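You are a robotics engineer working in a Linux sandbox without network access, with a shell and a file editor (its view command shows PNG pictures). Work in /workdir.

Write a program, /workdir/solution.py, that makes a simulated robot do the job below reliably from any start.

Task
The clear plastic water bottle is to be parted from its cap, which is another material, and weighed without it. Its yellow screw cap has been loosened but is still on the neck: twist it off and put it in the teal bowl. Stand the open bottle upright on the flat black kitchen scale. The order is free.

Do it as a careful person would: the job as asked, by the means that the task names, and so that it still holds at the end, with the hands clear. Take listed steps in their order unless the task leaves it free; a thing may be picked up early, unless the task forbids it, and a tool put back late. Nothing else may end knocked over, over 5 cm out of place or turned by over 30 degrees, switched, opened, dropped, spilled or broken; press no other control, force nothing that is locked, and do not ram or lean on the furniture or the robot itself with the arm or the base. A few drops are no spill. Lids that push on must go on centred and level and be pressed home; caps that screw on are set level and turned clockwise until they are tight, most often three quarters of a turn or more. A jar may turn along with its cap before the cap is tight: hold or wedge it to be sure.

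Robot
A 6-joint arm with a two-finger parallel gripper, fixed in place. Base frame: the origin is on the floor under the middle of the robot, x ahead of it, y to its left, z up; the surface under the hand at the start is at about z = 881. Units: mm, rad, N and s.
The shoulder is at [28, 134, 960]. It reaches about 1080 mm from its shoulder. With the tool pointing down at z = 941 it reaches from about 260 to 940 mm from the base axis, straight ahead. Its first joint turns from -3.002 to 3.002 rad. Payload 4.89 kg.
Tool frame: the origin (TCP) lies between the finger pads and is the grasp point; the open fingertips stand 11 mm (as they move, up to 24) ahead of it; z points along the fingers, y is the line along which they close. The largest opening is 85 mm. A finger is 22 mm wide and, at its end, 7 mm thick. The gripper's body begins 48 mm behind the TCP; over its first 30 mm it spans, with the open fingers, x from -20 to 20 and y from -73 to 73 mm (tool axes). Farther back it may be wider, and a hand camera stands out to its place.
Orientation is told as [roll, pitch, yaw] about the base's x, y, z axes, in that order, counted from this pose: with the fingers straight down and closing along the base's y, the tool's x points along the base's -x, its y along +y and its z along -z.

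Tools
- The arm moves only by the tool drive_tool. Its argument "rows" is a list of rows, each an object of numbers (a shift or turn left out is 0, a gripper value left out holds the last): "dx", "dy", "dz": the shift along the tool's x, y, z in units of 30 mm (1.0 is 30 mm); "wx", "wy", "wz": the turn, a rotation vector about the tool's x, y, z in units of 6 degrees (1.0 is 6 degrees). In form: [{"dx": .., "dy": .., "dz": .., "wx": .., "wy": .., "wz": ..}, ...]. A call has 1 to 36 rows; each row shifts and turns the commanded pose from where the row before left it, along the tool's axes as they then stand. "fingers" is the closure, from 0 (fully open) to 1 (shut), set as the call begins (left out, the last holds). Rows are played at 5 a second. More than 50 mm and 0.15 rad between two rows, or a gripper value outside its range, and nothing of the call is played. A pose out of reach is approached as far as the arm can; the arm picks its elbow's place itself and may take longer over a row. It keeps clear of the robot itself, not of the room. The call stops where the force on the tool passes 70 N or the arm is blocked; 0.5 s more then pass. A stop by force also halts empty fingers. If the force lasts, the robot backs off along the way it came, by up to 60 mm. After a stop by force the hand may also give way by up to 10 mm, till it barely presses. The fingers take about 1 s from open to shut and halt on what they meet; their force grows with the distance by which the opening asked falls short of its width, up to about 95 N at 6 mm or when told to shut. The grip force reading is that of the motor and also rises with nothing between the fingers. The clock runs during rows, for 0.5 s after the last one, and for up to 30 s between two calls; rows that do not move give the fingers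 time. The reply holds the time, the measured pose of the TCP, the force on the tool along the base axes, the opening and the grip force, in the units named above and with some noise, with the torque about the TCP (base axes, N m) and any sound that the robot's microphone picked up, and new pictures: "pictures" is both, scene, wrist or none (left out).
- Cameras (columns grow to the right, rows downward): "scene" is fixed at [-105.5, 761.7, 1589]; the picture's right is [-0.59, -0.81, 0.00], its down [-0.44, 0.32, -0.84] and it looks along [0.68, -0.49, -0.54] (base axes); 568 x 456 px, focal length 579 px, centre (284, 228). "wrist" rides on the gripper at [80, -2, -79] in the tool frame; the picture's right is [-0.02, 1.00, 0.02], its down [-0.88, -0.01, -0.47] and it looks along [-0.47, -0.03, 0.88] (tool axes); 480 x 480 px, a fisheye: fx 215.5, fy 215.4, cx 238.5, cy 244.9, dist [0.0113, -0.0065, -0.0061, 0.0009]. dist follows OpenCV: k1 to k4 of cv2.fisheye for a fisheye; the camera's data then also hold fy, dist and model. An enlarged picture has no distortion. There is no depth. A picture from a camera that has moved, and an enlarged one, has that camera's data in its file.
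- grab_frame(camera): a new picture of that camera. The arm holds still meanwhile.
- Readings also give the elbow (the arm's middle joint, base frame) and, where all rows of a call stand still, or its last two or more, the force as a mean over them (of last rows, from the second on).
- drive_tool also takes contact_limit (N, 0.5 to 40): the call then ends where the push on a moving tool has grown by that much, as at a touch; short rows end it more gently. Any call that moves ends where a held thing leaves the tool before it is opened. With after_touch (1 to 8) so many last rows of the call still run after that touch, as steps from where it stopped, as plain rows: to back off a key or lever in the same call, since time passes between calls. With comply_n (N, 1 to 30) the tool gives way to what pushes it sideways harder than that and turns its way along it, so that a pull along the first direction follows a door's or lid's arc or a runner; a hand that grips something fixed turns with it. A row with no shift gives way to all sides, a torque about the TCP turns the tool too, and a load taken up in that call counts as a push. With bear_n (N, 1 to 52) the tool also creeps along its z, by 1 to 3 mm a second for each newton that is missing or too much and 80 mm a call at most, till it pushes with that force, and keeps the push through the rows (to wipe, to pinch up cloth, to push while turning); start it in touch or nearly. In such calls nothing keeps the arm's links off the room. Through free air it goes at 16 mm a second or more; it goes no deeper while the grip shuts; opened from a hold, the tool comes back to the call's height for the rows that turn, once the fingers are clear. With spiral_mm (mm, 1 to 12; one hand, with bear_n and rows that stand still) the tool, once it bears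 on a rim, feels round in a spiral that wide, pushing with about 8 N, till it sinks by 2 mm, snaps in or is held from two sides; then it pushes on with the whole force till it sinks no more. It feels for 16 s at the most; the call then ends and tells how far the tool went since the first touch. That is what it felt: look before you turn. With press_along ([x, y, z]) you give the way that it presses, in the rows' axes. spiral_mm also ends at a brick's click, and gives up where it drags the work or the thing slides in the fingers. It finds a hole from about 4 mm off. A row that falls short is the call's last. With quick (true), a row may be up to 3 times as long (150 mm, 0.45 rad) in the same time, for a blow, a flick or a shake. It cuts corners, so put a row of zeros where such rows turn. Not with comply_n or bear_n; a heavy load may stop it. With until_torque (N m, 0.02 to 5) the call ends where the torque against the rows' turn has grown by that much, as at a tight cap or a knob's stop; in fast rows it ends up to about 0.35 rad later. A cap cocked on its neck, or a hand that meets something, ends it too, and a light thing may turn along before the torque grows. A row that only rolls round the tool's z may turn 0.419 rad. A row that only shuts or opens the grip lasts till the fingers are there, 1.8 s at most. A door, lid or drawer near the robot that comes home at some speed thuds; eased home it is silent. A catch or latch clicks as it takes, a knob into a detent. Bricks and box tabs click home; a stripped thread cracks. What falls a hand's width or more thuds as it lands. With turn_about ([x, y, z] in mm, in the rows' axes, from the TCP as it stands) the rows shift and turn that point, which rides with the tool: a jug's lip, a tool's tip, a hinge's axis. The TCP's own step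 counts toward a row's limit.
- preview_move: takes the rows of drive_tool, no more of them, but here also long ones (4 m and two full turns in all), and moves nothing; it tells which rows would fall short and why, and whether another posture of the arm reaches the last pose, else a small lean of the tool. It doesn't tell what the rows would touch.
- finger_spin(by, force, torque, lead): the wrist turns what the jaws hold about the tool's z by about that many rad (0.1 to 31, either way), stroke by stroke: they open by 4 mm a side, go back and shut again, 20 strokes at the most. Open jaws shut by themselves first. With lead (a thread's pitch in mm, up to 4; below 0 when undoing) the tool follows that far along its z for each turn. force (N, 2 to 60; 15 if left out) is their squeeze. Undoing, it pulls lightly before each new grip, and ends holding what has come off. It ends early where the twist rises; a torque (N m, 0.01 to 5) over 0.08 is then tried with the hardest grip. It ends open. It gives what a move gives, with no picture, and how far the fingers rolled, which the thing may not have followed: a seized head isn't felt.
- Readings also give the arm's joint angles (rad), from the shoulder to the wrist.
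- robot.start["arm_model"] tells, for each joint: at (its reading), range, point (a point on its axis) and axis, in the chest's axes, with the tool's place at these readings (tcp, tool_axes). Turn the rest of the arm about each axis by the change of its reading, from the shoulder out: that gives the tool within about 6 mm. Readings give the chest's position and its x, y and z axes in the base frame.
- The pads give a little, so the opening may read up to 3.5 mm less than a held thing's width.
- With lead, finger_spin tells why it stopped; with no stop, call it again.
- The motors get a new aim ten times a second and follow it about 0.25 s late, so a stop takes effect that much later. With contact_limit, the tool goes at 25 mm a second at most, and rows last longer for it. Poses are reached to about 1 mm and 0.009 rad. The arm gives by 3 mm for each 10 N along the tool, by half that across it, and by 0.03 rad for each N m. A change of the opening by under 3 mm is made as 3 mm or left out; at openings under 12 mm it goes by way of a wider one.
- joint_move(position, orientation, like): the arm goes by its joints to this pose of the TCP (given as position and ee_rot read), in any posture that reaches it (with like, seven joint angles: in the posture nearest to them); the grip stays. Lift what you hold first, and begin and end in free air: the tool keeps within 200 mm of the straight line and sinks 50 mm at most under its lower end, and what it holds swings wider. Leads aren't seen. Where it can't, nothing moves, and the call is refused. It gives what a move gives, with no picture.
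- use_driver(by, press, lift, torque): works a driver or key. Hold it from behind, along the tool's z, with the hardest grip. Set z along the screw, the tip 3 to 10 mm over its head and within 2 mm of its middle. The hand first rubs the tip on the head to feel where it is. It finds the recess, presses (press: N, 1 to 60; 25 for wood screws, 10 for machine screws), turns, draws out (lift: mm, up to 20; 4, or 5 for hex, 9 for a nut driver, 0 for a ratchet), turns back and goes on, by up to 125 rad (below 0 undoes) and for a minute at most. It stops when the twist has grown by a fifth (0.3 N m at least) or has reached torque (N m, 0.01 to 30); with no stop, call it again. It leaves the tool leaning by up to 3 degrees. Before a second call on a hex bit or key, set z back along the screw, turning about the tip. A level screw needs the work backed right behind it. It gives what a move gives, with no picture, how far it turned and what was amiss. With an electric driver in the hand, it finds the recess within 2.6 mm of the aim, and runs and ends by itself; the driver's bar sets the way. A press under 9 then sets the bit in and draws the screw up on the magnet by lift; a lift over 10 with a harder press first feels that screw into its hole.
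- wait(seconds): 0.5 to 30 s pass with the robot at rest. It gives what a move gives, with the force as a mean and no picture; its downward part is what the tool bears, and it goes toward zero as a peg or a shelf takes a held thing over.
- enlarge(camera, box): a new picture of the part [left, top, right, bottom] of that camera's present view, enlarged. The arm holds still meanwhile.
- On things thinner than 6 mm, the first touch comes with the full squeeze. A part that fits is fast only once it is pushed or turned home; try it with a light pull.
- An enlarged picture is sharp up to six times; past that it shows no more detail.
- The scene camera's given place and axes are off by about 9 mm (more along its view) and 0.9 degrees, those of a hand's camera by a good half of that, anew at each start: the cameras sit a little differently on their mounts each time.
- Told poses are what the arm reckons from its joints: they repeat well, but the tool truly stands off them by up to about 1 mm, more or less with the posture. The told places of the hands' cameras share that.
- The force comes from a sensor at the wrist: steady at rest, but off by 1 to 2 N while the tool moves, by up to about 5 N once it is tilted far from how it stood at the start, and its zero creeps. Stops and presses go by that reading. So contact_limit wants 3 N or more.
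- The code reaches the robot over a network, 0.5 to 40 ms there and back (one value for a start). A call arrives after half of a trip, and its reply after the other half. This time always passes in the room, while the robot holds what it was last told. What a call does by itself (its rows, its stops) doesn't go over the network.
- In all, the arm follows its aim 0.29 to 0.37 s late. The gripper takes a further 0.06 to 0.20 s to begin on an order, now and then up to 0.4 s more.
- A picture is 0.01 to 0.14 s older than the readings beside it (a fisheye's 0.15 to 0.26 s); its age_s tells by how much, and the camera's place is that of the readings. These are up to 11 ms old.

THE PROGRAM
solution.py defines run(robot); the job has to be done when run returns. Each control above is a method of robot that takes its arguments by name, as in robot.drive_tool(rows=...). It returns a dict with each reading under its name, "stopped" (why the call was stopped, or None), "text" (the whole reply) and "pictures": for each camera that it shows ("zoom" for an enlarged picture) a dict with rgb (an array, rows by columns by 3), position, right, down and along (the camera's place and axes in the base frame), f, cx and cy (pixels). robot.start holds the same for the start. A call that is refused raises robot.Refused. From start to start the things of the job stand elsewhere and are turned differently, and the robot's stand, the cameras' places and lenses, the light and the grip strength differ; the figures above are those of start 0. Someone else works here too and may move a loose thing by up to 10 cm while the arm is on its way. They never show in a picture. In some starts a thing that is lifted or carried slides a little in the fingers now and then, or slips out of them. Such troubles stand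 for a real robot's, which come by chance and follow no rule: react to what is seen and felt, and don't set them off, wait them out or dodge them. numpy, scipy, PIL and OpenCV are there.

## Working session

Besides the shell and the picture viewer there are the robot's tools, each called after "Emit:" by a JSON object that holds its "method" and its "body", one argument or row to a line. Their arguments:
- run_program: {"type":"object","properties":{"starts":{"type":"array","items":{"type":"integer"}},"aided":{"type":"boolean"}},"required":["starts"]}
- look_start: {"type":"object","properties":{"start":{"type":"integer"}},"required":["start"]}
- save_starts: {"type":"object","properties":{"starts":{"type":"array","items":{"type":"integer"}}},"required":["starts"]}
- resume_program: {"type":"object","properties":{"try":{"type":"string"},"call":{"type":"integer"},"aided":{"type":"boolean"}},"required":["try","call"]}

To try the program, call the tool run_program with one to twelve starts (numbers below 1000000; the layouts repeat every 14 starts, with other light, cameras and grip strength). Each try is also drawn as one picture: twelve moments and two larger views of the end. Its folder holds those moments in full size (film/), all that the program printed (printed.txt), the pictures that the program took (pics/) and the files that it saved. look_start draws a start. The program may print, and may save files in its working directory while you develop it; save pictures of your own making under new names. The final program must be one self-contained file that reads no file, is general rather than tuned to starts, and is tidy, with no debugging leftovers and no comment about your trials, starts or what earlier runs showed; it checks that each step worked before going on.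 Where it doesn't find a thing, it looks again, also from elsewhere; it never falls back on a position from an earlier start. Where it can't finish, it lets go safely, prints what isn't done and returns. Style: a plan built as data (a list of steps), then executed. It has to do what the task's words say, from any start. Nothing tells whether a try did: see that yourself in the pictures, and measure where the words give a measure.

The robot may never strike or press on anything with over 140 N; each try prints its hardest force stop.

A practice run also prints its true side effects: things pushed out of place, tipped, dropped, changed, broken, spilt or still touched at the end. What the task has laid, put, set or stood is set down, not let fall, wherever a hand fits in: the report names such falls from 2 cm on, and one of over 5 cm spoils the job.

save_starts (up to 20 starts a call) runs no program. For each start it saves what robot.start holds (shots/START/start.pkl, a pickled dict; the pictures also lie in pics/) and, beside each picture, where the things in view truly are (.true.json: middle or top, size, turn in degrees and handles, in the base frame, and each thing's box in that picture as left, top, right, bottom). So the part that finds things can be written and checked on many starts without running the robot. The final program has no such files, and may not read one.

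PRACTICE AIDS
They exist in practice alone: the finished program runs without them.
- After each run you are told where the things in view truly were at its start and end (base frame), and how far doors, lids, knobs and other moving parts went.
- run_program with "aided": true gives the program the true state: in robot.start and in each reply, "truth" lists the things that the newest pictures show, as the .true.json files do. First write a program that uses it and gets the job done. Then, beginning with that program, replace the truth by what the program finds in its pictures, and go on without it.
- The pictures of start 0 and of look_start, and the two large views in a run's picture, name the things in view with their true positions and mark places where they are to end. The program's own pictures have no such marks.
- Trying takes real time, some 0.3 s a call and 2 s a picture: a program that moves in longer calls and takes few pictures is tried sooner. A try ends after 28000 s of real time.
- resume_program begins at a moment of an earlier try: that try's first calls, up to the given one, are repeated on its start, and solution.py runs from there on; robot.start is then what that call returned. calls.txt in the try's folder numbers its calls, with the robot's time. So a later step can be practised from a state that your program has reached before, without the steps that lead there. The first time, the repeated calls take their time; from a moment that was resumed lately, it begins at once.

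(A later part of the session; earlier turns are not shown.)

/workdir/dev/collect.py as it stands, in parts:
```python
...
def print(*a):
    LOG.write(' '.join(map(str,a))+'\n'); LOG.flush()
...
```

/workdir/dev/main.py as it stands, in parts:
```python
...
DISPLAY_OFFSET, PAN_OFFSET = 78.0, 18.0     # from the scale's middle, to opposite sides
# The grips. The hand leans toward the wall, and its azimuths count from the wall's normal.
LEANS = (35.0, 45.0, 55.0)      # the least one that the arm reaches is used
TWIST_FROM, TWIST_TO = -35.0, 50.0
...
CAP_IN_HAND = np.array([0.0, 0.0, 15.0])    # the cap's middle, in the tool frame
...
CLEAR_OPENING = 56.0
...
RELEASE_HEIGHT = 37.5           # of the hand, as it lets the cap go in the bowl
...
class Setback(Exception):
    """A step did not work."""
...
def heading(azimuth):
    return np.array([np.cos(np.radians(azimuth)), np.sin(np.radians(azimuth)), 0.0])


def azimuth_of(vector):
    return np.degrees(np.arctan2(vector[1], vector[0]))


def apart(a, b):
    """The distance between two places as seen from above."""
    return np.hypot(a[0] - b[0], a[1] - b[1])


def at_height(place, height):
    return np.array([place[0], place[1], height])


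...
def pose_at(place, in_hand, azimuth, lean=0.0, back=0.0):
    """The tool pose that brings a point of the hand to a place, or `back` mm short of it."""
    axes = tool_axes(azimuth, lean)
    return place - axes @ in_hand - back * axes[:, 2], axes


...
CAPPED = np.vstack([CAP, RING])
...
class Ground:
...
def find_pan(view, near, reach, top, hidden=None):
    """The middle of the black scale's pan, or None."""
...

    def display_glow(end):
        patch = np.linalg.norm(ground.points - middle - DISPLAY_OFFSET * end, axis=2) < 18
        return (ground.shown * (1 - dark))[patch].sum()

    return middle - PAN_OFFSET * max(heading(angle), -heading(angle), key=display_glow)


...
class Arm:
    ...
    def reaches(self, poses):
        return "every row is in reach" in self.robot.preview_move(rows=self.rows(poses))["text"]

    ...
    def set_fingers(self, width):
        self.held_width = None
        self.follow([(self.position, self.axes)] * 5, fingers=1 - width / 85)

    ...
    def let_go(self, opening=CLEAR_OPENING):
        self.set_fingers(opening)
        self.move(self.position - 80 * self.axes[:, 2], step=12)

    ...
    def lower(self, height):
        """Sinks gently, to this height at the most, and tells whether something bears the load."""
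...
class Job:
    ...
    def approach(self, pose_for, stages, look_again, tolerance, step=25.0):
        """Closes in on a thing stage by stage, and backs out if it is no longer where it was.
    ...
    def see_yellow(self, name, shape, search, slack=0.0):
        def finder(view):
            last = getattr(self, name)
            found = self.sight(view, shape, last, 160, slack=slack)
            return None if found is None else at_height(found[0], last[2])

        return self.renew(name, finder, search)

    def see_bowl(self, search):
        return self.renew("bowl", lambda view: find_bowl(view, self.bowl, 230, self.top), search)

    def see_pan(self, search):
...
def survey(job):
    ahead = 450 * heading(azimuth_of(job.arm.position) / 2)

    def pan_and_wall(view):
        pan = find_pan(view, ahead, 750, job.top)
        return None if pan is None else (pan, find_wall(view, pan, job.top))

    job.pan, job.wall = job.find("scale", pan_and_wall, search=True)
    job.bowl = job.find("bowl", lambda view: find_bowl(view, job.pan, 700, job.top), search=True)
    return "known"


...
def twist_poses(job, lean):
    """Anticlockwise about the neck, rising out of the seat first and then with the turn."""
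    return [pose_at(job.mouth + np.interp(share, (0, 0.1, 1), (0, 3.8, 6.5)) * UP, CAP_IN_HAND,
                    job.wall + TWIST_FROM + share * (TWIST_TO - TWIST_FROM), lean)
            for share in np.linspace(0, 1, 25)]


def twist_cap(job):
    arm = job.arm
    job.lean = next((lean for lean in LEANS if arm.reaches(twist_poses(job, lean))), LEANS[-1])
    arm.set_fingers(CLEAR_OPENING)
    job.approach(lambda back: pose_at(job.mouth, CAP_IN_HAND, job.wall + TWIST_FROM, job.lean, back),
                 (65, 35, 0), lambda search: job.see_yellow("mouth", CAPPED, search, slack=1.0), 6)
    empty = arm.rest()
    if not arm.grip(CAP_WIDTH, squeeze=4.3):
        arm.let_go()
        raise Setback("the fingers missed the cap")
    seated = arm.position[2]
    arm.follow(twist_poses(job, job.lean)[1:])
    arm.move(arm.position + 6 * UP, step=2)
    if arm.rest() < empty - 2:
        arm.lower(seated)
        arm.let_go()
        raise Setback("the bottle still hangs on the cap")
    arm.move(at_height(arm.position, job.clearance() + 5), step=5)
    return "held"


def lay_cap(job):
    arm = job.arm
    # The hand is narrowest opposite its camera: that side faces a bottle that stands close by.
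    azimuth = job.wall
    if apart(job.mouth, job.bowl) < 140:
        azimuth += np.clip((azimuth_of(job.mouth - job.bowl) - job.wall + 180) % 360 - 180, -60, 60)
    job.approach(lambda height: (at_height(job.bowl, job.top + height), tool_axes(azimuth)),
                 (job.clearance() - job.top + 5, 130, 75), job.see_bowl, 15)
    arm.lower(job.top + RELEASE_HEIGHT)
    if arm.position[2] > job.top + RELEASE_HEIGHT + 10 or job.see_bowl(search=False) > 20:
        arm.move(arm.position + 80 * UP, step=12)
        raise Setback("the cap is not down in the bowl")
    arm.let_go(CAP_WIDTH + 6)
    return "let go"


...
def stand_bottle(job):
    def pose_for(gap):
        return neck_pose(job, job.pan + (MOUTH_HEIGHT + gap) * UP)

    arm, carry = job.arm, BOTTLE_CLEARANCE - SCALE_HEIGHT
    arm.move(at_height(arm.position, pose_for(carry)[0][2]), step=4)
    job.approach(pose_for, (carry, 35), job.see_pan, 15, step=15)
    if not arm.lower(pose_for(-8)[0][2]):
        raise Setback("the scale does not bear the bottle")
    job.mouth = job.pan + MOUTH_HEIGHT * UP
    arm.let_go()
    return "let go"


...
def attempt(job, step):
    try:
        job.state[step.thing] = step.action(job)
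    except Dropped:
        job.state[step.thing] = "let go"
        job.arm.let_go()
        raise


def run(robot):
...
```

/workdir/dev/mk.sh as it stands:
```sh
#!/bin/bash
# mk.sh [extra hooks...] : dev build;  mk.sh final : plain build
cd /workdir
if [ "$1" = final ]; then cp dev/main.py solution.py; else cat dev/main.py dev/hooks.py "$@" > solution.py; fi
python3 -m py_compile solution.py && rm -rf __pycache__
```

```bash
cd /workdir; cat runs/012_start1/log.txt | cut -c1-200; echo; grep -E "mount 5|renew|weigh|#" runs/012_start9/log.txt | cut -c1-160
```

```text
STEP find the scale and the bowl call 0 t 0.0
  -> known wall 4.0 top 881.0 lean 35.0 lid=[665.0, 509.0, 1092.0] y148.0 t0 water=[665.0, 509.0, 985.0] y148.0 t0
STEP measure the cap's place call 5 t 2.8
    fit capped w [655.3, 511.4, 1111.4] rms 0.17 dz 17.9 d 646
    fit capped w [655.4, 507.7, 1096.8] rms 0.07 dz -14.6 d 227
    mount 1 [655.4, 507.7, 1096.7] [-0.0, 0.0, -0.0, 0.0, 0.0, -0.0] rms 0.07
    fit capped w [658.6, 500.8, 1097.6] rms 0.08 dz 0.9 d 171
    mount 2 [666.2, 508.7, 1100.7] [-10.4, -1.2, 3.7, 0.1, -0.1, -0.0] rms 0.08
    fit capped w [654.2, 506.7, 1092.7] rms 0.08 dz -8.0 d 178
    mount 3 [666.0, 507.4, 1090.0] [-3.5, -0.2, 11.5, 0.6, 0.0, 0.1] rms 0.09
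    fit capped w [658.4, 507.8, 1101.9] rms 0.06 dz 11.9 d 188
    mount 4 [666.0, 507.5, 1090.7] [-4.6, -0.3, 11.4, 0.6, 0.1, 0.2] rms 0.12
    fit capped w [657.2, 514.4, 1097.7] rms 0.06 dz 6.9 d 143
    mount 5 [665.6, 508.0, 1090.5] [-5.1, 0.5, 11.3, 0.6, 0.3, 0.2] rms 0.14
  -> on the neck wall 4.0 top 878.0 lean 35.0 lid=[665.0, 509.0, 1092.0] y148.0 t0 water=[665.0, 509.0, 985.0] y148.0 t0
STEP twist the cap off call 34 t 23.3
    fit capped w [665.2, 507.8, 1090.5] rms 0.06 dz -0.1 d 173
  renew mouth [665.2, 507.8, 1090.5] shift 0.4  F -0.5 ERR [0.2, -1.2]
    fit capped w [665.5, 507.9, 1090.5] rms 0.07 dz -0.0 d 147
  renew mouth [665.5, 507.9, 1090.5] shift 0.3  F 0.0 ERR [0.5, -1.1]
    fit capped w [665.7, 507.9, 1090.7] rms 0.10 dz 0.2 d 119
  renew mouth [665.7, 507.9, 1090.5] shift 0.2  F -0.2 ERR [0.7, -1.1]
  weigh twist_cap -0.5 z 1102.8
  grip 31.2 17.2 [0.5, -1.6, -0.2]
  weigh twist_cap -1.0 z 1115.3
  -> held wall 4.0 top 878.0 lean 35.0 lid=[665.0, 507.0, 1132.0] y-127.0 t0 water=[664.0, 508.0, 985.0] y157.0 t0
STEP lay the cap in the bowl call 56 t 47.3
  renew bowl [389.6, 362.9, 919.0] shift 4.0 score 0.97 F 0.2 ERR [-1.4, -1.1]
  renew bowl [387.6, 362.9, 919.0] shift 2.0 score 0.98 F 0.8 ERR [-3.4, -1.1]
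  renew bowl [387.6, 362.9, 919.0] shift 0.0 score 0.97 F 1.3 ERR [-3.4, -1.1]
  weigh lower 1.4 z 953.0
  renew bowl [387.6, 362.9, 919.0] shift 0.0 score 0.72 F 0.8 ERR [-3.4, -1.1]
  -> let go wall 4.0 top 878.0 lean 35.0 lid=[379.0, 360.0, 892.0] y-161.0 t0 water=[664.0, 508.0, 985.0] y157.0 t0
STEP see where the cap is call 73 t 74.6
  renew bowl [389.6, 362.9, 919.0] shift 2.0 score 0.92 F -0.1 ERR [-1.4, -1.1]
  -> in the bowl wall 4.0 top 878.0 lean 35.0 lid=[379.0, 360.0, 892.0] y-161.0 t0 water=[664.0, 508.0, 985.0] y157.0 t0
STEP grip the bottle by its neck call 79 t 79.2
    fit ring w [664.4, 507.5, 1090.6] rms 0.09 dz 0.1 d 179
  renew mouth [664.4, 507.5, 1090.5] shift 1.3  F -0.6 ERR [0.4, -0.5]
    fit ring w [664.5, 507.7, 1090.6] rms 0.09 dz 0.1 d 151
  renew mouth [664.5, 507.7, 1090.5] shift 0.3  F -0.6 ERR [0.5, -0.3]
    fit ring w [666.5, 508.2, 1090.6] rms 0.07 dz 0.1 d 120
  renew mouth [666.5, 508.2, 1090.5] shift 2.0  F -0.9 ERR [2.5, 0.2]
  grip 27.2 22.6 [-0.1, 0.5, -0.2]
  -> held wall 4.0 top 878.0 lean 35.0 lid=[379.0, 360.0, 892.0] y-161.0 t0 water=[664.0, 508.0, 986.0] y157.0 t0
STEP stand the bottle on the scale call 95 t 95.8
  renew pan [503.5, 166.6, 896.0] shift 7.9 score 0.94 F -5.5 ERR [-1.5, -1.4]
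  renew pan [501.1, 165.4, 896.0] shift 2.7 score 0.95 F -5.0 ERR [-3.9, -2.6]
  weigh lower -4.7 z 1137.1
  # 106 drive_tool [491.0, 161.7, 1109.2] [0.2, -0.6, -3.5] 26.5 stopped in row 17: the force on the tool changed by as much as was ask []
  weigh lower -1.3 z 1108.2
  -> let go wall 4.0 top 878.0 lean 35.0 lid=[379.0, 360.0, 892.0] y-161.0 t0 water=[496.0, 164.0, 1003.0] y153.0 t0
STEP see where the bottle is call 110 t 128.1
    fit ring w [495.9, 163.6, 1108.3] rms 0.13 dz -0.2 d 202
  renew mouth [495.9, 163.6, 1108.5] shift 5.5  F -0.7 ERR [-0.1, -0.4]
  renew pan [504.7, 167.1, 896.0] shift 4.0 score 0.92 F -0.7 ERR [-0.3, -0.9]
  -> on the scale wall 4.0 top 878.0 lean 35.0 lid=[379.0, 360.0, 892.0] y-161.0 t0 water=[496.0, 164.0, 1003.0] y153.0 t0
STEP check the result call 116 t 131.1
  renew bowl [389.6, 362.9, 919.0] shift 0.0 score 0.91 F 0.0 ERR [-1.4, -1.1]
  -> checked wall 4.0 top 878.0 lean 35.0 lid=[379.0, 360.0, 892.0] y-161.0 t0 water=[496.0, 164.0, 1003.0] y153.0 t0
END calls 121

    mount 5 [711.7, 554.5, 1085.4] [-2.2, 2.3, -6.8, -0.2, 0.2, -0.0] rms 0.22
  # 37 drive_tool [677.4, 580.0, 1145.1] [0.2, 1.0, -0.2] 56.4 None ['out of reach, approached as far as the arm can: row 1 (row 1: joint 3 at its end (1 is at 
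  renew mouth [711.4, 554.6, 1085.4] shift 0.3  F -0.7 ERR [-0.6, -1.4]
  renew mouth [711.6, 554.5, 1085.4] shift 0.2  F 0.4 ERR [-0.4, -1.5]
  renew mouth [712.2, 554.6, 1085.4] shift 0.6  F 0.1 ERR [0.2, -1.4]
  weigh twist_cap 0.1 z 1097.7
  weigh twist_cap -0.2 z 1110.2
  renew bowl [472.9, 402.3, 913.9] shift 12.8 score 0.97 F 0.4 ERR [-3.1, -0.7]
  renew bowl [472.9, 402.3, 913.9] shift 0.0 score 0.97 F 0.7 ERR [-3.1, -0.7]
  renew bowl [472.9, 402.3, 913.9] shift 0.0 score 0.98 F -0.1 ERR [-3.1, -0.7]
  weigh lower -0.1 z 947.9
  renew bowl [470.9, 402.3, 913.9] shift 2.0 score 0.79 F 1.0 ERR [-5.1, -0.7]
  renew bowl [472.9, 402.3, 913.9] shift 2.0 score 0.91 F -0.4 ERR [-3.1, -0.7]
  renew mouth [711.2, 553.3, 1085.4] shift 1.6  F 0.6 ERR [0.2, -0.7]
  renew mouth [711.0, 553.5, 1085.4] shift 0.4  F 1.1 ERR [-0.0, -0.5]
  renew mouth [713.4, 554.0, 1085.4] shift 2.5  F 1.2 ERR [2.4, 0.0]
  renew pan [566.9, 156.6, 890.9] shift 8.1 score 0.90 F -4.3 ERR [-3.1, -1.4]
  renew pan [567.9, 157.6, 890.9] shift 1.4 score 0.91 F -4.2 ERR [-2.1, -0.4]
  weigh lower -4.5 z 1134.3
  # 106 drive_tool [557.0, 155.6, 1099.6] [-1.5, -0.5, -1.9] 27.6 stopped in row 20: the force on the tool changed by as much as was ask []
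  weigh lower 1.0 z 1098.6
  renew mouth [565.8, 149.1, 1103.4] shift 8.7  F 0.0 ERR [-1.2, -1.9]
  renew pan [568.9, 155.6, 890.9] shift 2.2 score 0.92 F -0.2 ERR [-1.1, -2.4]
  renew bowl [472.9, 402.3, 913.9] shift 0.0 score 0.92 F -0.2 ERR [-3.1, -0.7]
```

View /workdir/runs/012_start1/film.png

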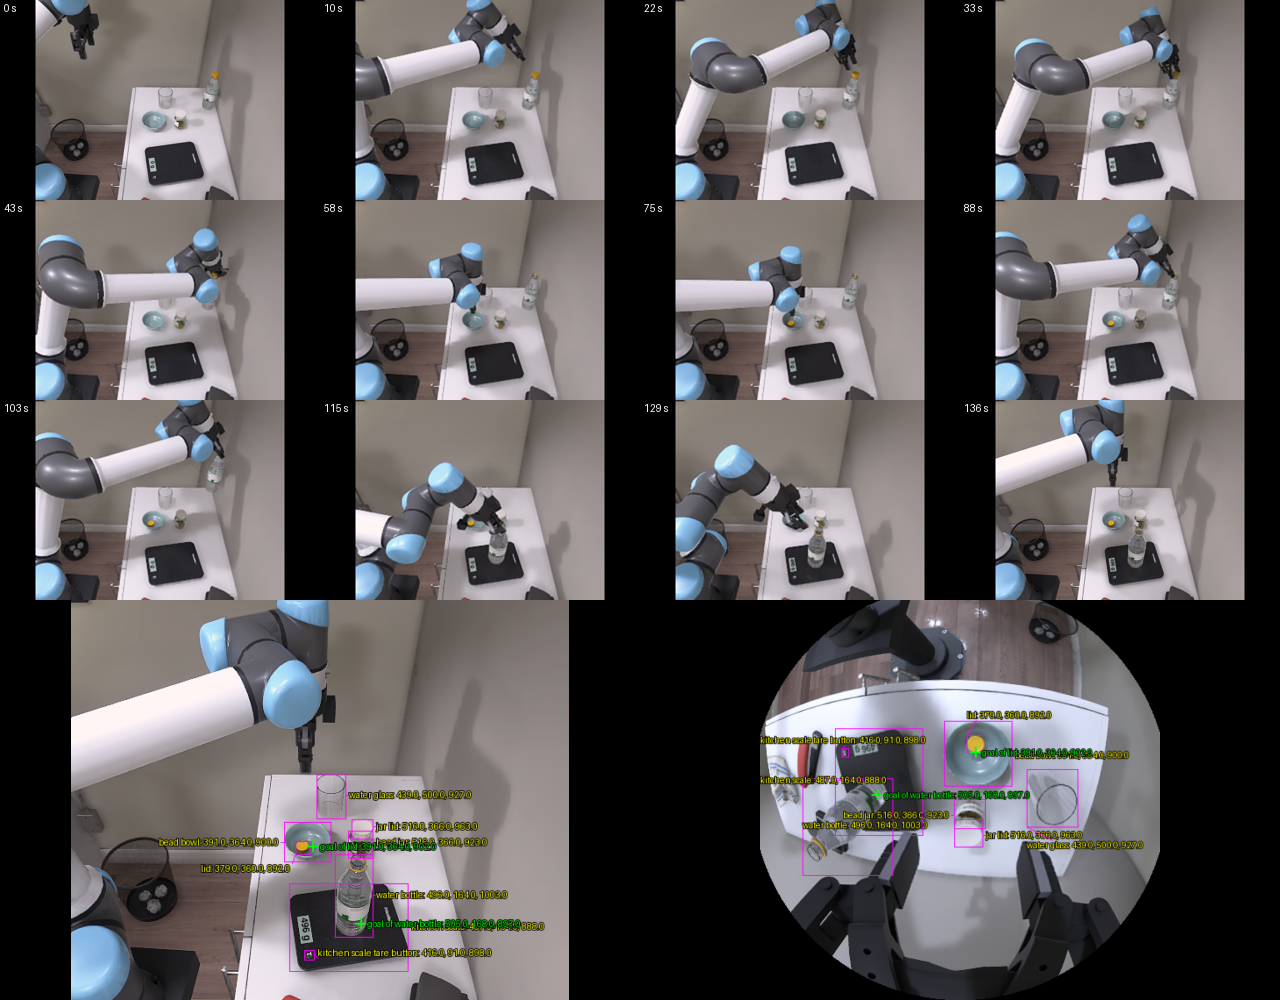

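```bash
cd /workdir; python3 - <<'E'
s=open('dev/main.py').read()
def rep(a,b):
    global s
    assert s.count(a)==1,(s.count(a),a)
    s=s.replace(a,b)
rep('''    def display_glow(end):
        patch = np.linalg.norm(ground.points - middle - DISPLAY_OFFSET * end, axis=2) < 18
        return (ground.shown * (1 - dark))[patch].sum()

    return middle - PAN_OFFSET * max(heading(angle), -heading(angle), key=display_glow)
''','''    def has_display(end):
        """Its bright area; where none is seen, the pan's last place decides."""
        patch = np.linalg.norm(ground.points - middle - DISPLAY_OFFSET * end, axis=2) < 18
        bright = (ground.shown * (1 - dark))[patch].sum() * ground.step ** 2
        return bright - 4 * apart(middle - PAN_OFFSET * end, near)

    return middle - PAN_OFFSET * max(heading(angle), -heading(angle), key=has_display)
''')
rep('''    ahead = 450 * heading(azimuth_of(job.arm.position) / 2)

    def pan_and_wall(view):
        pan = find_pan(view, ahead, 750, job.top)''','''    def pan_and_wall(view):
        pan = find_pan(view, job.arm.position, 750, job.top)''')
rep("LEANS = (35.0, 45.0, 55.0) ","LEANS = (35.0, 42.0, 50.0) ")
rep('''    arm = job.arm
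    job.lean = next((lean for lean in LEANS if arm.reaches(twist_poses(job, lean))), LEANS[-1])
    arm.set_fingers(CLEAR_OPENING)
    job.approach(lambda back: pose_at(job.mouth, CAP_IN_HAND, job.wall + TWIST_FROM, job.lean, back),
                 (65, 35, 0), lambda search: job.see_yellow("mouth", CAPPED, search, slack=1.0), 6)
''','''    def before_cap(back, lean):
        return pose_at(job.mouth, CAP_IN_HAND, job.wall + TWIST_FROM, lean, back)

    arm = job.arm
    job.lean = next((lean for lean in LEANS
                     if arm.reaches([before_cap(70, lean), *twist_poses(job, lean)])), LEANS[-1])
    arm.set_fingers(CLEAR_OPENING)
    job.approach(lambda back: before_cap(back, job.lean), (58, 32, 0),
                 lambda search: job.see_yellow("mouth", CAPPED, search, slack=1.0), 6)
''')
rep('''    if arm.position[2] > job.top + RELEASE_HEIGHT + 10 or job.see_bowl(search=False) > 20:
''','''    if arm.position[2] > job.top + RELEASE_HEIGHT + 10 or 20 < job.see_bowl(search=False) < np.inf:
''')
rep('''    if not arm.lower(pose_for(-8)[0][2]):
        raise Setback("the scale does not bear the bottle")
''','''    if not arm.lower(pose_for(-8)[0][2]) or 20 < job.see_pan(search=False) < np.inf:
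        raise Setback("the bottle is not down on the scale's pan")
''')
rep('''        job.state[step.thing] = "let go"
        job.arm.let_go()
''','''        job.state[step.thing] = "let go"
        if step.thing == "bottle":
            job.mouth = at_height(job.arm.position, job.mouth[2])
        job.arm.let_go()
''')
open('dev/main.py','w').write(s)
E
dev/mk.sh; cat > dev/sum.py <<'E'
import sys,re,glob,numpy as np
for f in sorted(glob.glob(f'/workdir/runs/{sys.argv[1]}_start*/log.txt'),key=lambda f:int(re.search(r'start(\d+)',f)[1])):
    L=open(f).read().split('\n'); t='\n'.join(L)
    g=lambda p:re.findall(p,t)
    mx=lambda v:max(map(float,v)) if v else -1
    mn=lambda v:min(map(float,v)) if v else -1
    err=lambda k:max([np.hypot(*eval(e)) for e in g(r'renew '+k+r'.*ERR (\[.*\])')] or [-1])
    print(re.search(r'start(\d+)',f)[1],'mount',g(r'mount 5.*rms (\S+)'),'fit',mx(g(r'fit .*rms (\S+)')),'bowl',mn(g(r'renew bowl.*score (\S+)')),'pan',mn(g(r'renew pan.*score (\S+)')),'err m/b/p %.1f %.1f %.1f'%(err('mouth'),err('bowl'),err('pan')),'lean',g(r'lean (\S+)')[-1],'grip',g(r'grip (\d\S+ \S+)'),'W',g(r'weigh \S+ (\S+)'),L[-2][:16])
    for l in L:
        if 'SETBACK' in l or ('#' in l and 'as much as was' not in l): print('     ',l[:220])
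E
```

```text
(no output)
```

Emit:
{"method": "run_program", "body": {
  "starts": [28,30,31,32,33,34,35,36,38,39,40,41],
  "aided": true
}}

```text
start 28: the program ran to its end; ended at 143 s after 122 calls; force stops 0; side effects: none; picture: runs/013_start28/film.png
truly, at the start (base frame, mm): lid middle [622.0, 581.0, 1094.0], turned -92.0 degrees; bead bowl middle [410.0, 343.0, 901.0], turned 119.0 degrees; water bottle middle [622.0, 581.0, 987.0], turned -92.0 degrees; kitchen scale pan top [551.0, 139.0, 899.0], turned -106.0 degrees; kitchen scale tare button middle [436.0, 115.0, 900.0], slid to -0.0 (shut 0.0, open 2.0); stapler arm middle [457.0, -56.0, 922.0], turned to -0.0 degrees (shut 0.0, open 9.0); kitchen scale middle [534.0, 144.0, 890.0], turned -106.0 degrees
truly, at the end (base frame, mm): lid middle [400.0, 341.0, 894.0], turned -45.0 degrees; bead bowl middle [410.0, 343.0, 901.0], turned 119.0 degrees; water bottle middle [543.0, 144.0, 1005.0], turned -83.0 degrees; jar lid middle [578.0, 374.0, 965.0], turned -38.0 degrees; water glass middle [464.0, 504.0, 928.0], turned -6.0 degrees; bead jar middle [578.0, 374.0, 925.0], turned -38.0 degrees; kitchen scale tare button middle [436.0, 115.0, 900.0], slid to -0.0 (shut 0.0, open 2.0); kitchen scale middle [534.0, 144.0, 890.0], turned -106.0 degrees
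truly, parts that move: kitchen scale tare button slides from 0 (shut) to 2 (open) mm: -0 at the start, -0 to -0 on the way, -0 at the end; stapler arm turns from 0 (shut) to 9 (open) degrees: -0 at the start, -0 to -0 on the way, -0 at the end; left supply cupboard door turns from 0 (shut) to 108 (open) degrees: 0 at the start, 0 to 0 on the way, 0 at the end; hole punch lever turns from 0 (shut) to 16 (open) degrees: -0 at the start, -0 to -0 on the way, -0 at the end
The cap is in the bowl.
The bottle is on the scale.

start 30: the program ran to its end; ended at 142 s after 124 calls; force stops 0; side effects: none; picture: runs/013_start30/film.png
truly, at the start (base frame, mm): lid middle [729.0, 431.0, 1095.0], turned -76.0 degrees; bead bowl middle [535.0, 348.0, 903.0], turned -77.0 degrees; water bottle middle [729.0, 431.0, 989.0], turned -76.0 degrees; kitchen scale pan top [541.0, 145.0, 900.0], turned -101.0 degrees
truly, at the end (base frame, mm): lid middle [528.0, 349.0, 896.0], turned -39.0 degrees; bead bowl middle [535.0, 348.0, 903.0], turned -77.0 degrees; water bottle middle [535.0, 142.0, 1007.0], turned -68.0 degrees; kitchen scale pan top [541.0, 145.0, 900.0], turned -101.0 degrees; jar lid middle [691.0, 349.0, 966.0], turned -115.0 degrees; water glass middle [486.0, 490.0, 930.0], turned -27.0 degrees; bead jar middle [691.0, 349.0, 926.0], turned -115.0 degrees; kitchen scale middle [523.0, 149.0, 891.0], turned -101.0 degrees; kitchen scale tare button middle [428.0, 112.0, 901.0], slid to -0.0 (shut 0.0, open 2.0); stapler arm middle [450.0, -7.0, 923.0], turned to -0.0 degrees (shut 0.0, open 9.0)
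truly, parts that move: kitchen scale tare button slides from 0 (shut) to 2 (open) mm: -0 at the start, -0 to -0 on the way, -0 at the end; stapler arm turns from 0 (shut) to 9 (open) degrees: -0 at the start, -0 to -0 on the way, -0 at the end; left supply cupboard door turns from 0 (shut) to 108 (open) degrees: 0 at the start, 0 to 0 on the way, 0 at the end; hole punch lever turns from 0 (shut) to 16 (open) degrees: -0 at the start, -0 to -0 on the way, -0 at the end
The cap is in the bowl.
The bottle is on the scale.

start 31: the program ran to its end; ended at 138 s after 124 calls; force stops 0; side effects: none; picture: runs/013_start31/film.png
truly, at the start (base frame, mm): lid middle [510.0, 586.0, 1098.0], turned -90.0 degrees; bead bowl middle [386.0, 371.0, 906.0], turned -173.0 degrees; water bottle middle [510.0, 586.0, 992.0], turned -90.0 degrees; kitchen scale pan top [485.0, 197.0, 903.0], turned -71.0 degrees; hole punch lever middle [578.0, 12.0, 943.0], turned to -0.0 degrees (shut 0.0, open 16.0); stapler arm middle [374.0, -10.0, 927.0], turned to -0.0 degrees (shut 0.0, open 9.0); kitchen scale tare button middle [405.0, 111.0, 904.0], slid to -0.0 (shut 0.0, open 2.0); stapler middle [372.0, -10.0, 901.0], turned 5.0 degrees; hole punch middle [587.0, 17.0, 904.0], turned -60.0 degrees; kitchen scale middle [468.0, 191.0, 894.0], turned -71.0 degrees
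truly, at the end (base frame, mm): lid middle [379.0, 370.0, 899.0], turned -54.0 degrees; bead bowl middle [386.0, 371.0, 906.0], turned -173.0 degrees; water bottle middle [481.0, 205.0, 1010.0], turned -80.0 degrees; kitchen scale pan top [485.0, 197.0, 903.0], turned -71.0 degrees; jar lid middle [553.0, 489.0, 969.0], turned -115.0 degrees; water glass middle [363.0, 531.0, 933.0], turned 3.0 degrees; bead jar middle [553.0, 489.0, 929.0], turned -115.0 degrees; kitchen scale middle [468.0, 191.0, 894.0], turned -71.0 degrees; kitchen scale tare button middle [405.0, 111.0, 904.0], slid to -0.0 (shut 0.0, open 2.0)
truly, parts that move: hole punch lever turns from 0 (shut) to 16 (open) degrees: -0 at the start, -0 to -0 on the way, -0 at the end; stapler arm turns from 0 (shut) to 9 (open) degrees: -0 at the start, -0 to -0 on the way, -0 at the end; kitchen scale tare button slides from 0 (shut) to 2 (open) mm: -0 at the start, -0 to -0 on the way, -0 at the end; left supply cupboard door turns from 0 (shut) to 108 (open) degrees: 0 at the start, 0 to 0 on the way, 0 at the end
The cap is in the bowl.
The bottle is on the scale.

start 32: the program ran to its end; ended at 11 s after 62 calls; force stops 0; side effects: none; picture: runs/013_start32/film.png
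truly, at the start (base frame, mm): lid middle [593.0, 585.0, 1083.0], turned 81.0 degrees; bead bowl middle [512.0, 428.0, 891.0], turned 69.0 degrees; water bottle middle [593.0, 585.0, 977.0], turned 81.0 degrees; kitchen scale pan top [560.0, 272.0, 888.0], turned -82.0 degrees
truly, at the end (base frame, mm): lid middle [593.0, 585.0, 1083.0], turned 81.0 degrees; bead bowl middle [512.0, 428.0, 891.0], turned 69.0 degrees; water bottle middle [593.0, 585.0, 977.0], turned 81.0 degrees; kitchen scale pan top [560.0, 272.0, 888.0], turned -82.0 degrees
Could not measure the cap's place: the views of the cap do not agree.
Could not measure the cap's place: the views of the cap do not agree.
Could not measure the cap's place: the views of the cap do not agree.
NOT DONE: the cap is not in the bowl.
NOT DONE: the bottle is not on the scale.

start 33: the program ran to its end; ended at 142 s after 122 calls; force stops 0; side effects: none; picture: runs/013_start33/film.png
truly, at the start (base frame, mm): lid middle [729.0, 470.0, 1087.0], turned -54.0 degrees; bead bowl middle [468.0, 282.0, 895.0], turned 65.0 degrees; water bottle middle [729.0, 470.0, 980.0], turned -54.0 degrees; kitchen scale pan top [549.0, 86.0, 892.0], turned -98.0 degrees
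truly, at the end (base frame, mm): lid middle [462.0, 283.0, 887.0], turned -19.0 degrees; bead bowl middle [468.0, 282.0, 895.0], turned 65.0 degrees; water bottle middle [542.0, 85.0, 998.0], turned -47.0 degrees; jar lid middle [578.0, 339.0, 958.0], turned -90.0 degrees; water glass middle [508.0, 394.0, 922.0], turned -16.0 degrees; bead jar middle [578.0, 339.0, 918.0], turned -90.0 degrees; kitchen scale middle [531.0, 89.0, 883.0], turned -98.0 degrees; kitchen scale tare button middle [438.0, 47.0, 893.0], slid to -0.0 (shut 0.0, open 2.0)
truly, parts that move: kitchen scale tare button slides from 0 (shut) to 2 (open) mm: -0 at the start, -0 to -0 on the way, -0 at the end; stapler arm turns from 0 (shut) to 9 (open) degrees: -0 at the start, -0 to -0 on the way, -0 at the end; left supply cupboard door turns from 0 (shut) to 108 (open) degrees: 0 at the start, 0 to 0 on the way, 0 at the end; hole punch lever turns from 0 (shut) to 16 (open) degrees: -0 at the start, -0 to -0 on the way, -0 at the end
The cap is in the bowl.
The bottle is on the scale.

start 34: the program ran to its end; ended at 145 s after 123 calls; force stops 0; side effects: none; picture: runs/013_start34/film.png
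truly, at the start (base frame, mm): lid middle [601.0, 558.0, 1084.0], turned 17.0 degrees; bead bowl middle [444.0, 324.0, 892.0], turned -98.0 degrees; water bottle middle [601.0, 558.0, 978.0], turned 17.0 degrees; kitchen scale pan top [569.0, 116.0, 889.0], turned -80.0 degrees; stapler arm middle [418.0, -64.0, 912.0], turned to -0.0 degrees (shut 0.0, open 9.0); kitchen scale tare button middle [476.0, 44.0, 890.0], slid to -0.0 (shut 0.0, open 2.0); stapler middle [417.0, -64.0, 887.0], turned 10.0 degrees; kitchen scale middle [551.0, 113.0, 880.0], turned -80.0 degrees; hole punch lever middle [671.0, -69.0, 929.0], turned to -0.0 degrees (shut 0.0, open 16.0)
truly, at the end (base frame, mm): lid middle [441.0, 326.0, 885.0], turned 51.0 degrees; bead bowl middle [444.0, 324.0, 892.0], turned -98.0 degrees; water bottle middle [562.0, 112.0, 996.0], turned 23.0 degrees; kitchen scale pan top [569.0, 116.0, 889.0], turned -80.0 degrees; jar lid middle [664.0, 389.0, 955.0], turned -143.0 degrees; water glass middle [490.0, 525.0, 919.0], turned 25.0 degrees; bead jar middle [664.0, 389.0, 915.0], turned -143.0 degrees; kitchen scale middle [551.0, 113.0, 880.0], turned -80.0 degrees; kitchen scale tare button middle [476.0, 44.0, 890.0], slid to -0.0 (shut 0.0, open 2.0)
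truly, parts that move: stapler arm turns from 0 (shut) to 9 (open) degrees: -0 at the start, -0 to -0 on the way, -0 at the end; kitchen scale tare button slides from 0 (shut) to 2 (open) mm: -0 at the start, -0 to -0 on the way, -0 at the end; hole punch lever turns from 0 (shut) to 16 (open) degrees: -0 at the start, -0 to -0 on the way, -0 at the end; left supply cupboard door turns from 0 (shut) to 108 (open) degrees: 0 at the start, 0 to 0 on the way, 0 at the end
The cap is in the bowl.
The bottle is on the scale.

start 35: the program ran to its end; ended at 139 s after 126 calls; force stops 0; side effects: none; picture: runs/013_start35/film.png
truly, at the start (base frame, mm): lid middle [445.0, 675.0, 1093.0], turned 18.0 degrees; bead bowl middle [361.0, 424.0, 901.0], turned 123.0 degrees; water bottle middle [445.0, 675.0, 987.0], turned 18.0 degrees; kitchen scale pan top [535.0, 224.0, 898.0], turned -96.0 degrees
truly, at the end (base frame, mm): lid middle [351.0, 424.0, 894.0], turned 58.0 degrees; bead bowl middle [361.0, 424.0, 901.0], turned 123.0 degrees; water bottle middle [533.0, 220.0, 1005.0], turned 23.0 degrees; kitchen scale pan top [535.0, 224.0, 898.0], turned -96.0 degrees; water glass middle [435.0, 555.0, 928.0], turned 28.0 degrees; jar lid middle [618.0, 463.0, 964.0], turned -108.0 degrees; bead jar middle [618.0, 463.0, 924.0], turned -108.0 degrees; kitchen scale tare button middle [425.0, 181.0, 899.0], slid to -0.0 (shut 0.0, open 2.0); kitchen scale middle [517.0, 226.0, 889.0], turned -96.0 degrees
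truly, parts that move: kitchen scale tare button slides from 0 (shut) to 2 (open) mm: -0 at the start, -0 to -0 on the way, -0 at the end; left supply cupboard door turns from 0 (shut) to 108 (open) degrees: 0 at the start, 0 to 0 on the way, 0 at the end; stapler arm turns from 0 (shut) to 9 (open) degrees: -0 at the start, -0 to -0 on the way, -0 at the end; hole punch lever turns from 0 (shut) to 16 (open) degrees: -0 at the start, -0 to -0 on the way, -0 at the end
The cap is in the bowl.
The bottle is on the scale.

start 36: the program ran to its end; ended at 142 s after 125 calls; force stops 0; side effects: none; picture: runs/013_start36/film.png
truly, at the start (base frame, mm): lid middle [664.0, 602.0, 1090.0], turned 126.0 degrees; bead bowl middle [417.0, 383.0, 898.0], turned 119.0 degrees; water bottle middle [664.0, 602.0, 984.0], turned 126.0 degrees; kitchen scale pan top [598.0, 194.0, 895.0], turned -80.0 degrees; stapler arm middle [456.0, -1.0, 919.0], turned to -0.0 degrees (shut 0.0, open 9.0); stapler middle [455.0, -1.0, 894.0], turned -13.0 degrees; hole punch lever middle [674.0, -35.0, 935.0], turned to -0.0 degrees (shut 0.0, open 16.0); kitchen scale tare button middle [506.0, 121.0, 897.0], slid to -0.0 (shut 0.0, open 2.0); hole punch middle [683.0, -30.0, 897.0], turned -55.0 degrees; kitchen scale middle [580.0, 191.0, 886.0], turned -80.0 degrees
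truly, at the end (base frame, mm): lid middle [410.0, 388.0, 891.0], turned 137.0 degrees; bead bowl middle [417.0, 383.0, 898.0], turned 119.0 degrees; water bottle middle [590.0, 194.0, 1002.0], turned 138.0 degrees; kitchen scale pan top [598.0, 194.0, 895.0], turned -80.0 degrees; jar lid middle [615.0, 382.0, 961.0], turned -107.0 degrees; bead jar middle [615.0, 382.0, 921.0], turned -107.0 degrees; water glass middle [540.0, 559.0, 925.0], turned 9.0 degrees; kitchen scale middle [580.0, 191.0, 886.0], turned -80.0 degrees; kitchen scale tare button middle [506.0, 121.0, 897.0], slid to -0.0 (shut 0.0, open 2.0)
truly, parts that move: stapler arm turns from 0 (shut) to 9 (open) degrees: -0 at the start, -0 to -0 on the way, -0 at the end; hole punch lever turns from 0 (shut) to 16 (open) degrees: -0 at the start, -0 to -0 on the way, -0 at the end; kitchen scale tare button slides from 0 (shut) to 2 (open) mm: -0 at the start, -0 to -0 on the way, -0 at the end; left supply cupboard door turns from 0 (shut) to 108 (open) degrees: 0 at the start, 0 to 0 on the way, 0 at the end
The cap is in the bowl.
The bottle is on the scale.

start 38: the program ran to its end; ended at 200 s after 171 calls; force stops 0; side effects: none; picture: runs/013_start38/film.png
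truly, at the start (base frame, mm): lid middle [853.0, -93.0, 1098.0], turned -139.0 degrees; bead bowl middle [548.0, 11.0, 906.0], turned -13.0 degrees; water bottle middle [853.0, -93.0, 992.0], turned -139.0 degrees; kitchen scale pan top [510.0, -246.0, 903.0], turned -145.0 degrees; hole punch lever middle [382.0, -420.0, 943.0], turned to -0.0 degrees (shut 0.0, open 16.0); stapler arm middle [343.0, -276.0, 926.0], turned to -0.0 degrees (shut 0.0, open 9.0); hole punch middle [382.0, -431.0, 904.0], turned -179.0 degrees; stapler middle [342.0, -275.0, 901.0], turned -73.0 degrees
truly, at the end (base frame, mm): lid middle [542.0, 19.0, 899.0], turned -107.0 degrees; bead bowl middle [548.0, 11.0, 906.0], turned -13.0 degrees; water bottle middle [505.0, -244.0, 1010.0], turned -137.0 degrees; kitchen scale pan top [510.0, -246.0, 903.0], turned -145.0 degrees; jar lid middle [654.0, -98.0, 969.0], turned -77.0 degrees; bead jar middle [654.0, -98.0, 929.0], turned -77.0 degrees; water glass middle [679.0, 93.0, 933.0], turned -92.0 degrees; kitchen scale tare button middle [406.0, -192.0, 904.0], slid to -0.0 (shut 0.0, open 2.0); kitchen scale middle [500.0, -232.0, 894.0], turned -145.0 degrees; stapler arm middle [343.0, -276.0, 926.0], turned to -0.0 degrees (shut 0.0, open 9.0)
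truly, parts that move: hole punch lever turns from 0 (shut) to 16 (open) degrees: -0 at the start, -0 to -0 on the way, -0 at the end; stapler arm turns from 0 (shut) to 9 (open) degrees: -0 at the start, -0 to -0 on the way, -0 at the end; kitchen scale tare button slides from 0 (shut) to 2 (open) mm: -0 at the start, -0 to -0 on the way, -0 at the end; left supply cupboard door turns from 0 (shut) to 108 (open) degrees: 0 at the start, 0 to 0 on the way, 0 at the end
Could not stand the bottle on the scale: it slipped out of the fingers.
Could not stand the bottle on the scale: it slipped out of the fingers.
The cap is in the bowl.
The bottle is on the scale.

start 39: the program ran to its end; ended at 151 s after 126 calls; force stops 0; side effects: none; picture: runs/013_start39/film.png
truly, at the start (base frame, mm): lid middle [483.0, 614.0, 1097.0], turned 113.0 degrees; bead bowl middle [325.0, 359.0, 904.0], turned 153.0 degrees; water bottle middle [483.0, 614.0, 990.0], turned 113.0 degrees; kitchen scale pan top [479.0, 210.0, 902.0], turned -75.0 degrees
truly, at the end (base frame, mm): lid middle [321.0, 339.0, 897.0], turned 147.0 degrees; bead bowl middle [327.0, 350.0, 904.0], turned 154.0 degrees; water bottle middle [483.0, 613.0, 990.0], turned 120.0 degrees; kitchen scale pan top [479.0, 210.0, 902.0], turned -75.0 degrees; jar lid middle [516.0, 379.0, 968.0], turned -110.0 degrees; bead jar middle [516.0, 379.0, 928.0], turned -110.0 degrees; kitchen scale middle [462.0, 205.0, 893.0], turned -75.0 degrees; kitchen scale tare button middle [393.0, 130.0, 903.0], slid to -0.0 (shut 0.0, open 2.0); water glass middle [340.0, 588.0, 931.0], turned -50.0 degrees; stapler arm middle [399.0, 24.0, 925.0], turned to -0.0 degrees (shut 0.0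, open 9.0); stapler middle [397.0, 23.0, 900.0], turned 30.0 degrees
truly, parts that move: kitchen scale tare button slides from 0 (shut) to 2 (open) mm: -0 at the start, -0 to -0 on the way, -0 at the end; stapler arm turns from 0 (shut) to 9 (open) degrees: -0 at the start, -0 to -0 on the way, -0 at the end; left supply cupboard door turns from 0 (shut) to 108 (open) degrees: 0 at the start, 0 to 0 on the way, 0 at the end
Could not lay the cap in the bowl: it is no longer where it was.
Could not lay the cap in the bowl: it is no longer where it was.
Could not lay the cap in the bowl: it is no longer where it was.
Could not lay the cap in the bowl: it is no longer where it was.
Could not lay the cap in the bowl: it is no longer where it was.
Could not lay the cap in the bowl: it is no longer where it was.
NOT DONE: the cap is not in the bowl.
NOT DONE: the bottle is not on the scale.

start 40: the program ran to its end; ended at 138 s after 122 calls; force stops 0; side effects: none; picture: runs/013_start40/film.png
truly, at the start (base frame, mm): lid middle [678.0, 437.0, 1097.0], turned 2.0 degrees; bead bowl middle [469.0, 327.0, 904.0], turned -7.0 degrees; water bottle middle [678.0, 437.0, 990.0], turned 2.0 degrees; kitchen scale pan top [556.0, 144.0, 902.0], turned -83.0 degrees; stapler arm middle [421.0, -60.0, 925.0], turned to -0.0 degrees (shut 0.0, open 9.0); kitchen scale tare button middle [460.0, 76.0, 903.0], slid to -0.0 (shut 0.0, open 2.0); stapler middle [420.0, -61.0, 900.0], turned 50.0 degrees; kitchen scale middle [538.0, 141.0, 893.0], turned -83.0 degrees; hole punch lever middle [654.0, -89.0, 942.0], turned to -0.0 degrees (shut 0.0, open 16.0); hole punch middle [664.0, -88.0, 903.0], turned -82.0 degrees
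truly, at the end (base frame, mm): lid middle [466.0, 329.0, 897.0], turned 36.0 degrees; bead bowl middle [469.0, 327.0, 904.0], turned -7.0 degrees; water bottle middle [547.0, 146.0, 1008.0], turned 9.0 degrees; kitchen scale pan top [556.0, 144.0, 902.0], turned -83.0 degrees; jar lid middle [668.0, 354.0, 968.0], turned -52.0 degrees; water glass middle [521.0, 482.0, 931.0], turned 7.0 degrees; bead jar middle [668.0, 354.0, 928.0], turned -52.0 degrees; kitchen scale middle [538.0, 141.0, 893.0], turned -83.0 degrees; kitchen scale tare button middle [460.0, 76.0, 903.0], slid to -0.0 (shut 0.0, open 2.0)
truly, parts that move: stapler arm turns from 0 (shut) to 9 (open) degrees: -0 at the start, -0 to -0 on the way, -0 at the end; kitchen scale tare button slides from 0 (shut) to 2 (open) mm: -0 at the start, -0 to -0 on the way, -0 at the end; hole punch lever turns from 0 (shut) to 16 (open) degrees: -0 at the start, -0 to -0 on the way, -0 at the end; left supply cupboard door turns from 0 (shut) to 108 (open) degrees: 0 at the start, 0 to 0 on the way, 0 at the end
The cap is in the bowl.
The bottle is on the scale.

start 41: the program ran to its end; ended at 142 s after 122 calls; force stops 0; side effects: none; picture: runs/013_start41/film.png
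truly, at the start (base frame, mm): lid middle [579.0, 448.0, 1096.0], turned 18.0 degrees; bead bowl middle [500.0, 298.0, 904.0], turned 146.0 degrees; water bottle middle [579.0, 448.0, 990.0], turned 18.0 degrees; kitchen scale pan top [545.0, 130.0, 901.0], turned -99.0 degrees; stapler arm middle [436.0, -19.0, 924.0], turned to -0.0 degrees (shut 0.0, open 9.0)
truly, at the end (base frame, mm): lid middle [494.0, 303.0, 897.0], turned 52.0 degrees; bead bowl middle [500.0, 298.0, 904.0], turned 147.0 degrees; water bottle middle [542.0, 129.0, 1008.0], turned 25.0 degrees; jar lid middle [649.0, 363.0, 967.0], turned -84.0 degrees; bead jar middle [649.0, 363.0, 927.0], turned -84.0 degrees; kitchen scale middle [527.0, 133.0, 892.0], turned -99.0 degrees; kitchen scale tare button middle [434.0, 92.0, 902.0], slid to -0.0 (shut 0.0, open 2.0); water glass middle [482.0, 547.0, 931.0], turned -53.0 degrees; stapler arm middle [436.0, -19.0, 924.0], turned to -0.0 degrees (shut 0.0, open 9.0); stapler middle [435.0, -18.0, 899.0], turned -46.0 degrees
truly, parts that move: stapler arm turns from 0 (shut) to 9 (open) degrees: -0 at the start, -0 to -0 on the way, -0 at the end; kitchen scale tare button slides from 0 (shut) to 2 (open) mm: -0 at the start, -0 to -0 on the way, -0 at the end; left supply cupboard door turns from 0 (shut) to 108 (open) degrees: 0 at the start, 0 to 0 on the way, 0 at the end; hole punch lever turns from 0 (shut) to 16 (open) degrees: -0 at the start, -0 to -0 on the way, -0 at the end
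The cap is in the bowl.
The bottle is on the scale.
```

```bash
cd /workdir
python3 dev/sum.py 013; echo; head -30 runs/013_start32/log.txt | cut -c1-150; echo; grep -A22 "STEP lay" runs/013_start39/log.txt | head -16 | cut -c1-170; ls runs/013_start39/pics | tr '\n' ' ' | cut -c1-900
```

```text
28 mount ['0.18'] fit 0.29 bowl 0.62 pan 0.91 err m/b/p 4.2 3.8 4.8 lean 35.0 grip ['31.2 33.2', '27.5 86.7'] W ['0.0', '0.4', '1.0', '-4.2', '-0.2'] END calls 122
30 mount ['0.23'] fit 1.12 bowl 0.67 pan 0.91 err m/b/p 3.3 4.2 3.7 lean 35.0 grip ['31.5 27.0', '28.1 70.9'] W ['0.8', '1.8', '0.3', '-3.6', '1.5'] END calls 124
31 mount ['0.13'] fit 2.29 bowl 0.71 pan 0.91 err m/b/p 2.7 3.4 2.6 lean 35.0 grip ['31.3 19.3', '27.9 59.8'] W ['-0.5', '-0.5', '0.4', '-4.8', '0.0'] END calls 124
32 mount [] fit 0.28 bowl -1 pan -1 err m/b/p -1.0 -1.0 -1.0 lean 35.0 grip [] W [] END calls 62
        SETBACK Setback('the views of the cap do not agree')
        SETBACK Setback('the views of the cap do not agree')
        SETBACK Setback('the views of the cap do not agree')
33 mount ['0.16'] fit 0.15 bowl 0.66 pan 0.93 err m/b/p 2.3 3.7 3.4 lean 35.0 grip ['31.6 28.9', '28.4 61.2'] W ['-0.4', '0.0', '0.2', '-5.3', '-0.4'] END calls 122
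34 mount ['0.15'] fit 0.59 bowl 0.6 pan 0.91 err m/b/p 1.6 3.2 6.4 lean 35.0 grip ['31.1 29.0', '27.3 53.6'] W ['-0.7', '0.5', '-0.1', '-4.6', '-0.1'] END calls 123
35 mount ['0.13'] fit 5.01 bowl 0.85 pan 0.92 err m/b/p 2.1 3.9 3.3 lean 35.0 grip ['31.1 19.9', '27.6 52.8'] W ['-0.3', '0.7', '-0.1', '-4.0', '0.3'] END calls 126
36 mount ['0.13'] fit 4.86 bowl 0.79 pan 0.92 err m/b/p 3.0 3.6 5.4 lean 42.0 grip ['31.1 29.4', '28.5 62.9'] W ['1.5', '1.3', '0.7', '-2.6', '2.0'] END calls 125
38 mount ['0.18'] fit 0.56 bowl 0.75 pan 0.92 err m/b/p 3.4 5.4 3.3 lean 35.0 grip ['31.2 25.6', '27.9 53.9', '28.9 53.9', '27.9 53.6'] W ['-0.6', '-0.7', '-0.3', '-5.6', '-1.5'] END calls 171
        SETBACK Dropped('it slipped out of the fingers')
        # 120 drive_tool [844.1, -86.8, 1138.5] [-1.8, -1.4, -1.5] 14.4 stopped in row 13: the held thing left the tool; the commanded pose is []
        SETBACK Dropped('it slipped out of the fingers')
39 mount ['0.18'] fit 0.13 bowl 0.48 pan -1 err m/b/p 1.1 19.0 -1.0 lean 35.0 grip ['31.7 43.0'] W ['-1.6', '-0.5', '0.0', '2.4'] END calls 126
        SETBACK Setback('it is no longer where it was')
        SETBACK Setback('it is no longer where it was')
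        SETBACK Setback('it is no longer where it was')
        SETBACK Setback('it is no longer where it was')
        SETBACK Setback('it is no longer where it was')
        SETBACK Setback('it is no longer where it was')
40 mount ['0.24'] fit 0.72 bowl 0.63 pan 0.93 err m/b/p 2.5 4.0 4.2 lean 35.0 grip ['31.6 30.3', '28.1 80.9'] W ['0.1', '0.1', '0.1', '-5.4', '-0.2'] END calls 122
41 mount ['0.20'] fit 0.32 bowl 0.69 pan 0.93 err m/b/p 2.6 5.6 4.2 lean 35.0 grip ['31.2 16.8', '28.1 43.6'] W ['-0.5', '-0.1', '-0.2', '-5.0', '-0.4'] END calls 122

STEP find the scale and the bowl call 0 t 0.0
  -> known wall -179.8 top 881.0 lean 35.0 lid=[593.0, 585.0, 1083.0] y81.0 t0 water=[593.0, 585.0, 977.0] y81.0 t0
STEP measure the cap's place call 5 t 2.4
    fit capped w [587.1, 582.7, 1091.4] rms 0.28 dz -2.1 d 658
  SETBACK Setback('the views of the cap do not agree')
  -> unseen wall -179.8 top 881.0 lean 35.0 lid=[593.0, 585.0, 1083.0] y81.0 t0 water=[593.0, 585.0, 977.0] y81.0 t0
STEP measure the cap's place call 24 t 5.8
    fit capped w [587.6, 582.8, 1091.3] rms 0.27 dz -2.2 d 659
  SETBACK Setback('the views of the cap do not agree')
  -> unseen wall -179.8 top 881.0 lean 35.0 lid=[593.0, 585.0, 1083.0] y81.0 t0 water=[593.0, 585.0, 977.0] y81.0 t0
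STEP measure the cap's place call 43 t 8.6
    fit capped w [587.3, 582.8, 1091.4] rms 0.28 dz -2.1 d 659
  SETBACK Setback('the views of the cap do not agree')
  -> unseen wall -179.8 top 881.0 lean 35.0 lid=[593.0, 585.0, 1083.0] y81.0 t0 water=[593.0, 585.0, 977.0] y81.0 t0
END calls 62

STEP lay the cap in the bowl call 62 t 48.5
  renew bowl [329.2, 340.5, 923.3] shift 2.0 score 0.86 F -0.2 ERR [4.2, -18.5]
  renew bowl [329.2, 340.5, 923.3] shift inf score 0.51 F -0.2 ERR [4.2, -18.5]
  SETBACK Setback('it is no longer where it was')
  -> held wall 6.1 top 882.3 lean 35.0 lid=[328.0, 341.0, 1134.0] y142.0 t35 water=[483.0, 613.0, 990.0] y120.0 t0
STEP lay the cap in the bowl call 71 t 63.8
  renew bowl [329.2, 342.5, 923.3] shift 2.0 score 0.86 F -0.4 ERR [4.2, -16.5]
  renew bowl [329.2, 342.5, 923.3] shift inf score 0.52 F 0.2 ERR [4.2, -16.5]
  SETBACK Setback('it is no longer where it was')
  -> held wall 6.1 top 882.3 lean 35.0 lid=[329.0, 343.0, 1133.0] y142.0 t35 water=[483.0, 613.0, 990.0] y120.0 t0
STEP lay the cap in the bowl call 80 t 76.7
  renew bowl [329.2, 340.5, 923.3] shift 2.0 score 0.85 F -0.6 ERR [4.2, -18.5]
  renew bowl [329.2, 340.5, 923.3] shift inf score 0.49 F 0.0 ERR [4.2, -18.5]
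  SETBACK Setback('it is no longer where it was')
  -> held wall 6.1 top 882.3 lean 35.0 lid=[329.0, 341.0, 1132.0] y142.0 t35 water=[483.0, 613.0, 990.0] y120.0 t0
STEP lay the cap in the bowl call 89 t 89.5
000_scene.json 000_scene.png 000_wrist.json 000_wrist.png 002_wrist.json 002_wrist.png 003_scene.json 003_scene.png 005_wrist.json 005_wrist.png 006_scene.json 006_scene.png 008_wrist.json 008_wrist.png 009_zoom.json 009_zoom.png 010_zoom.json 010_zoom.png 011_zoom.json 011_zoom.png 012_zoom.json 012_zoom.png 013_scene.json 013_scene.png 014_zoom.json 014_zoom.png 020_wrist.json 020_wrist.png 021_zoom.json 021_zoom.png 025_wrist.json 025_wrist.png 026_zoom.json 026_zoom.png 031_wrist.json 031_wrist.png 032_zoom.json 032_zoom.png 036_wrist.json 036_wrist.png 037_zoom.json 037_zoom.png 042_wrist.json 042_wrist.png 043_zoom.json 043_zoom.png 048_wrist.json 048_wrist.png 049_zoom.json 049_zoom.png 054_wrist.json 054_wrist.png 055_zoom.json 055_zoom.png 059_wrist.json 059_wrist.png 060_zoom.json 060_zoom.png 072_wrist.json 072_wrist.png 073_scene.json 073_scene.png 078_wrist.json 078_wrist.pn
```

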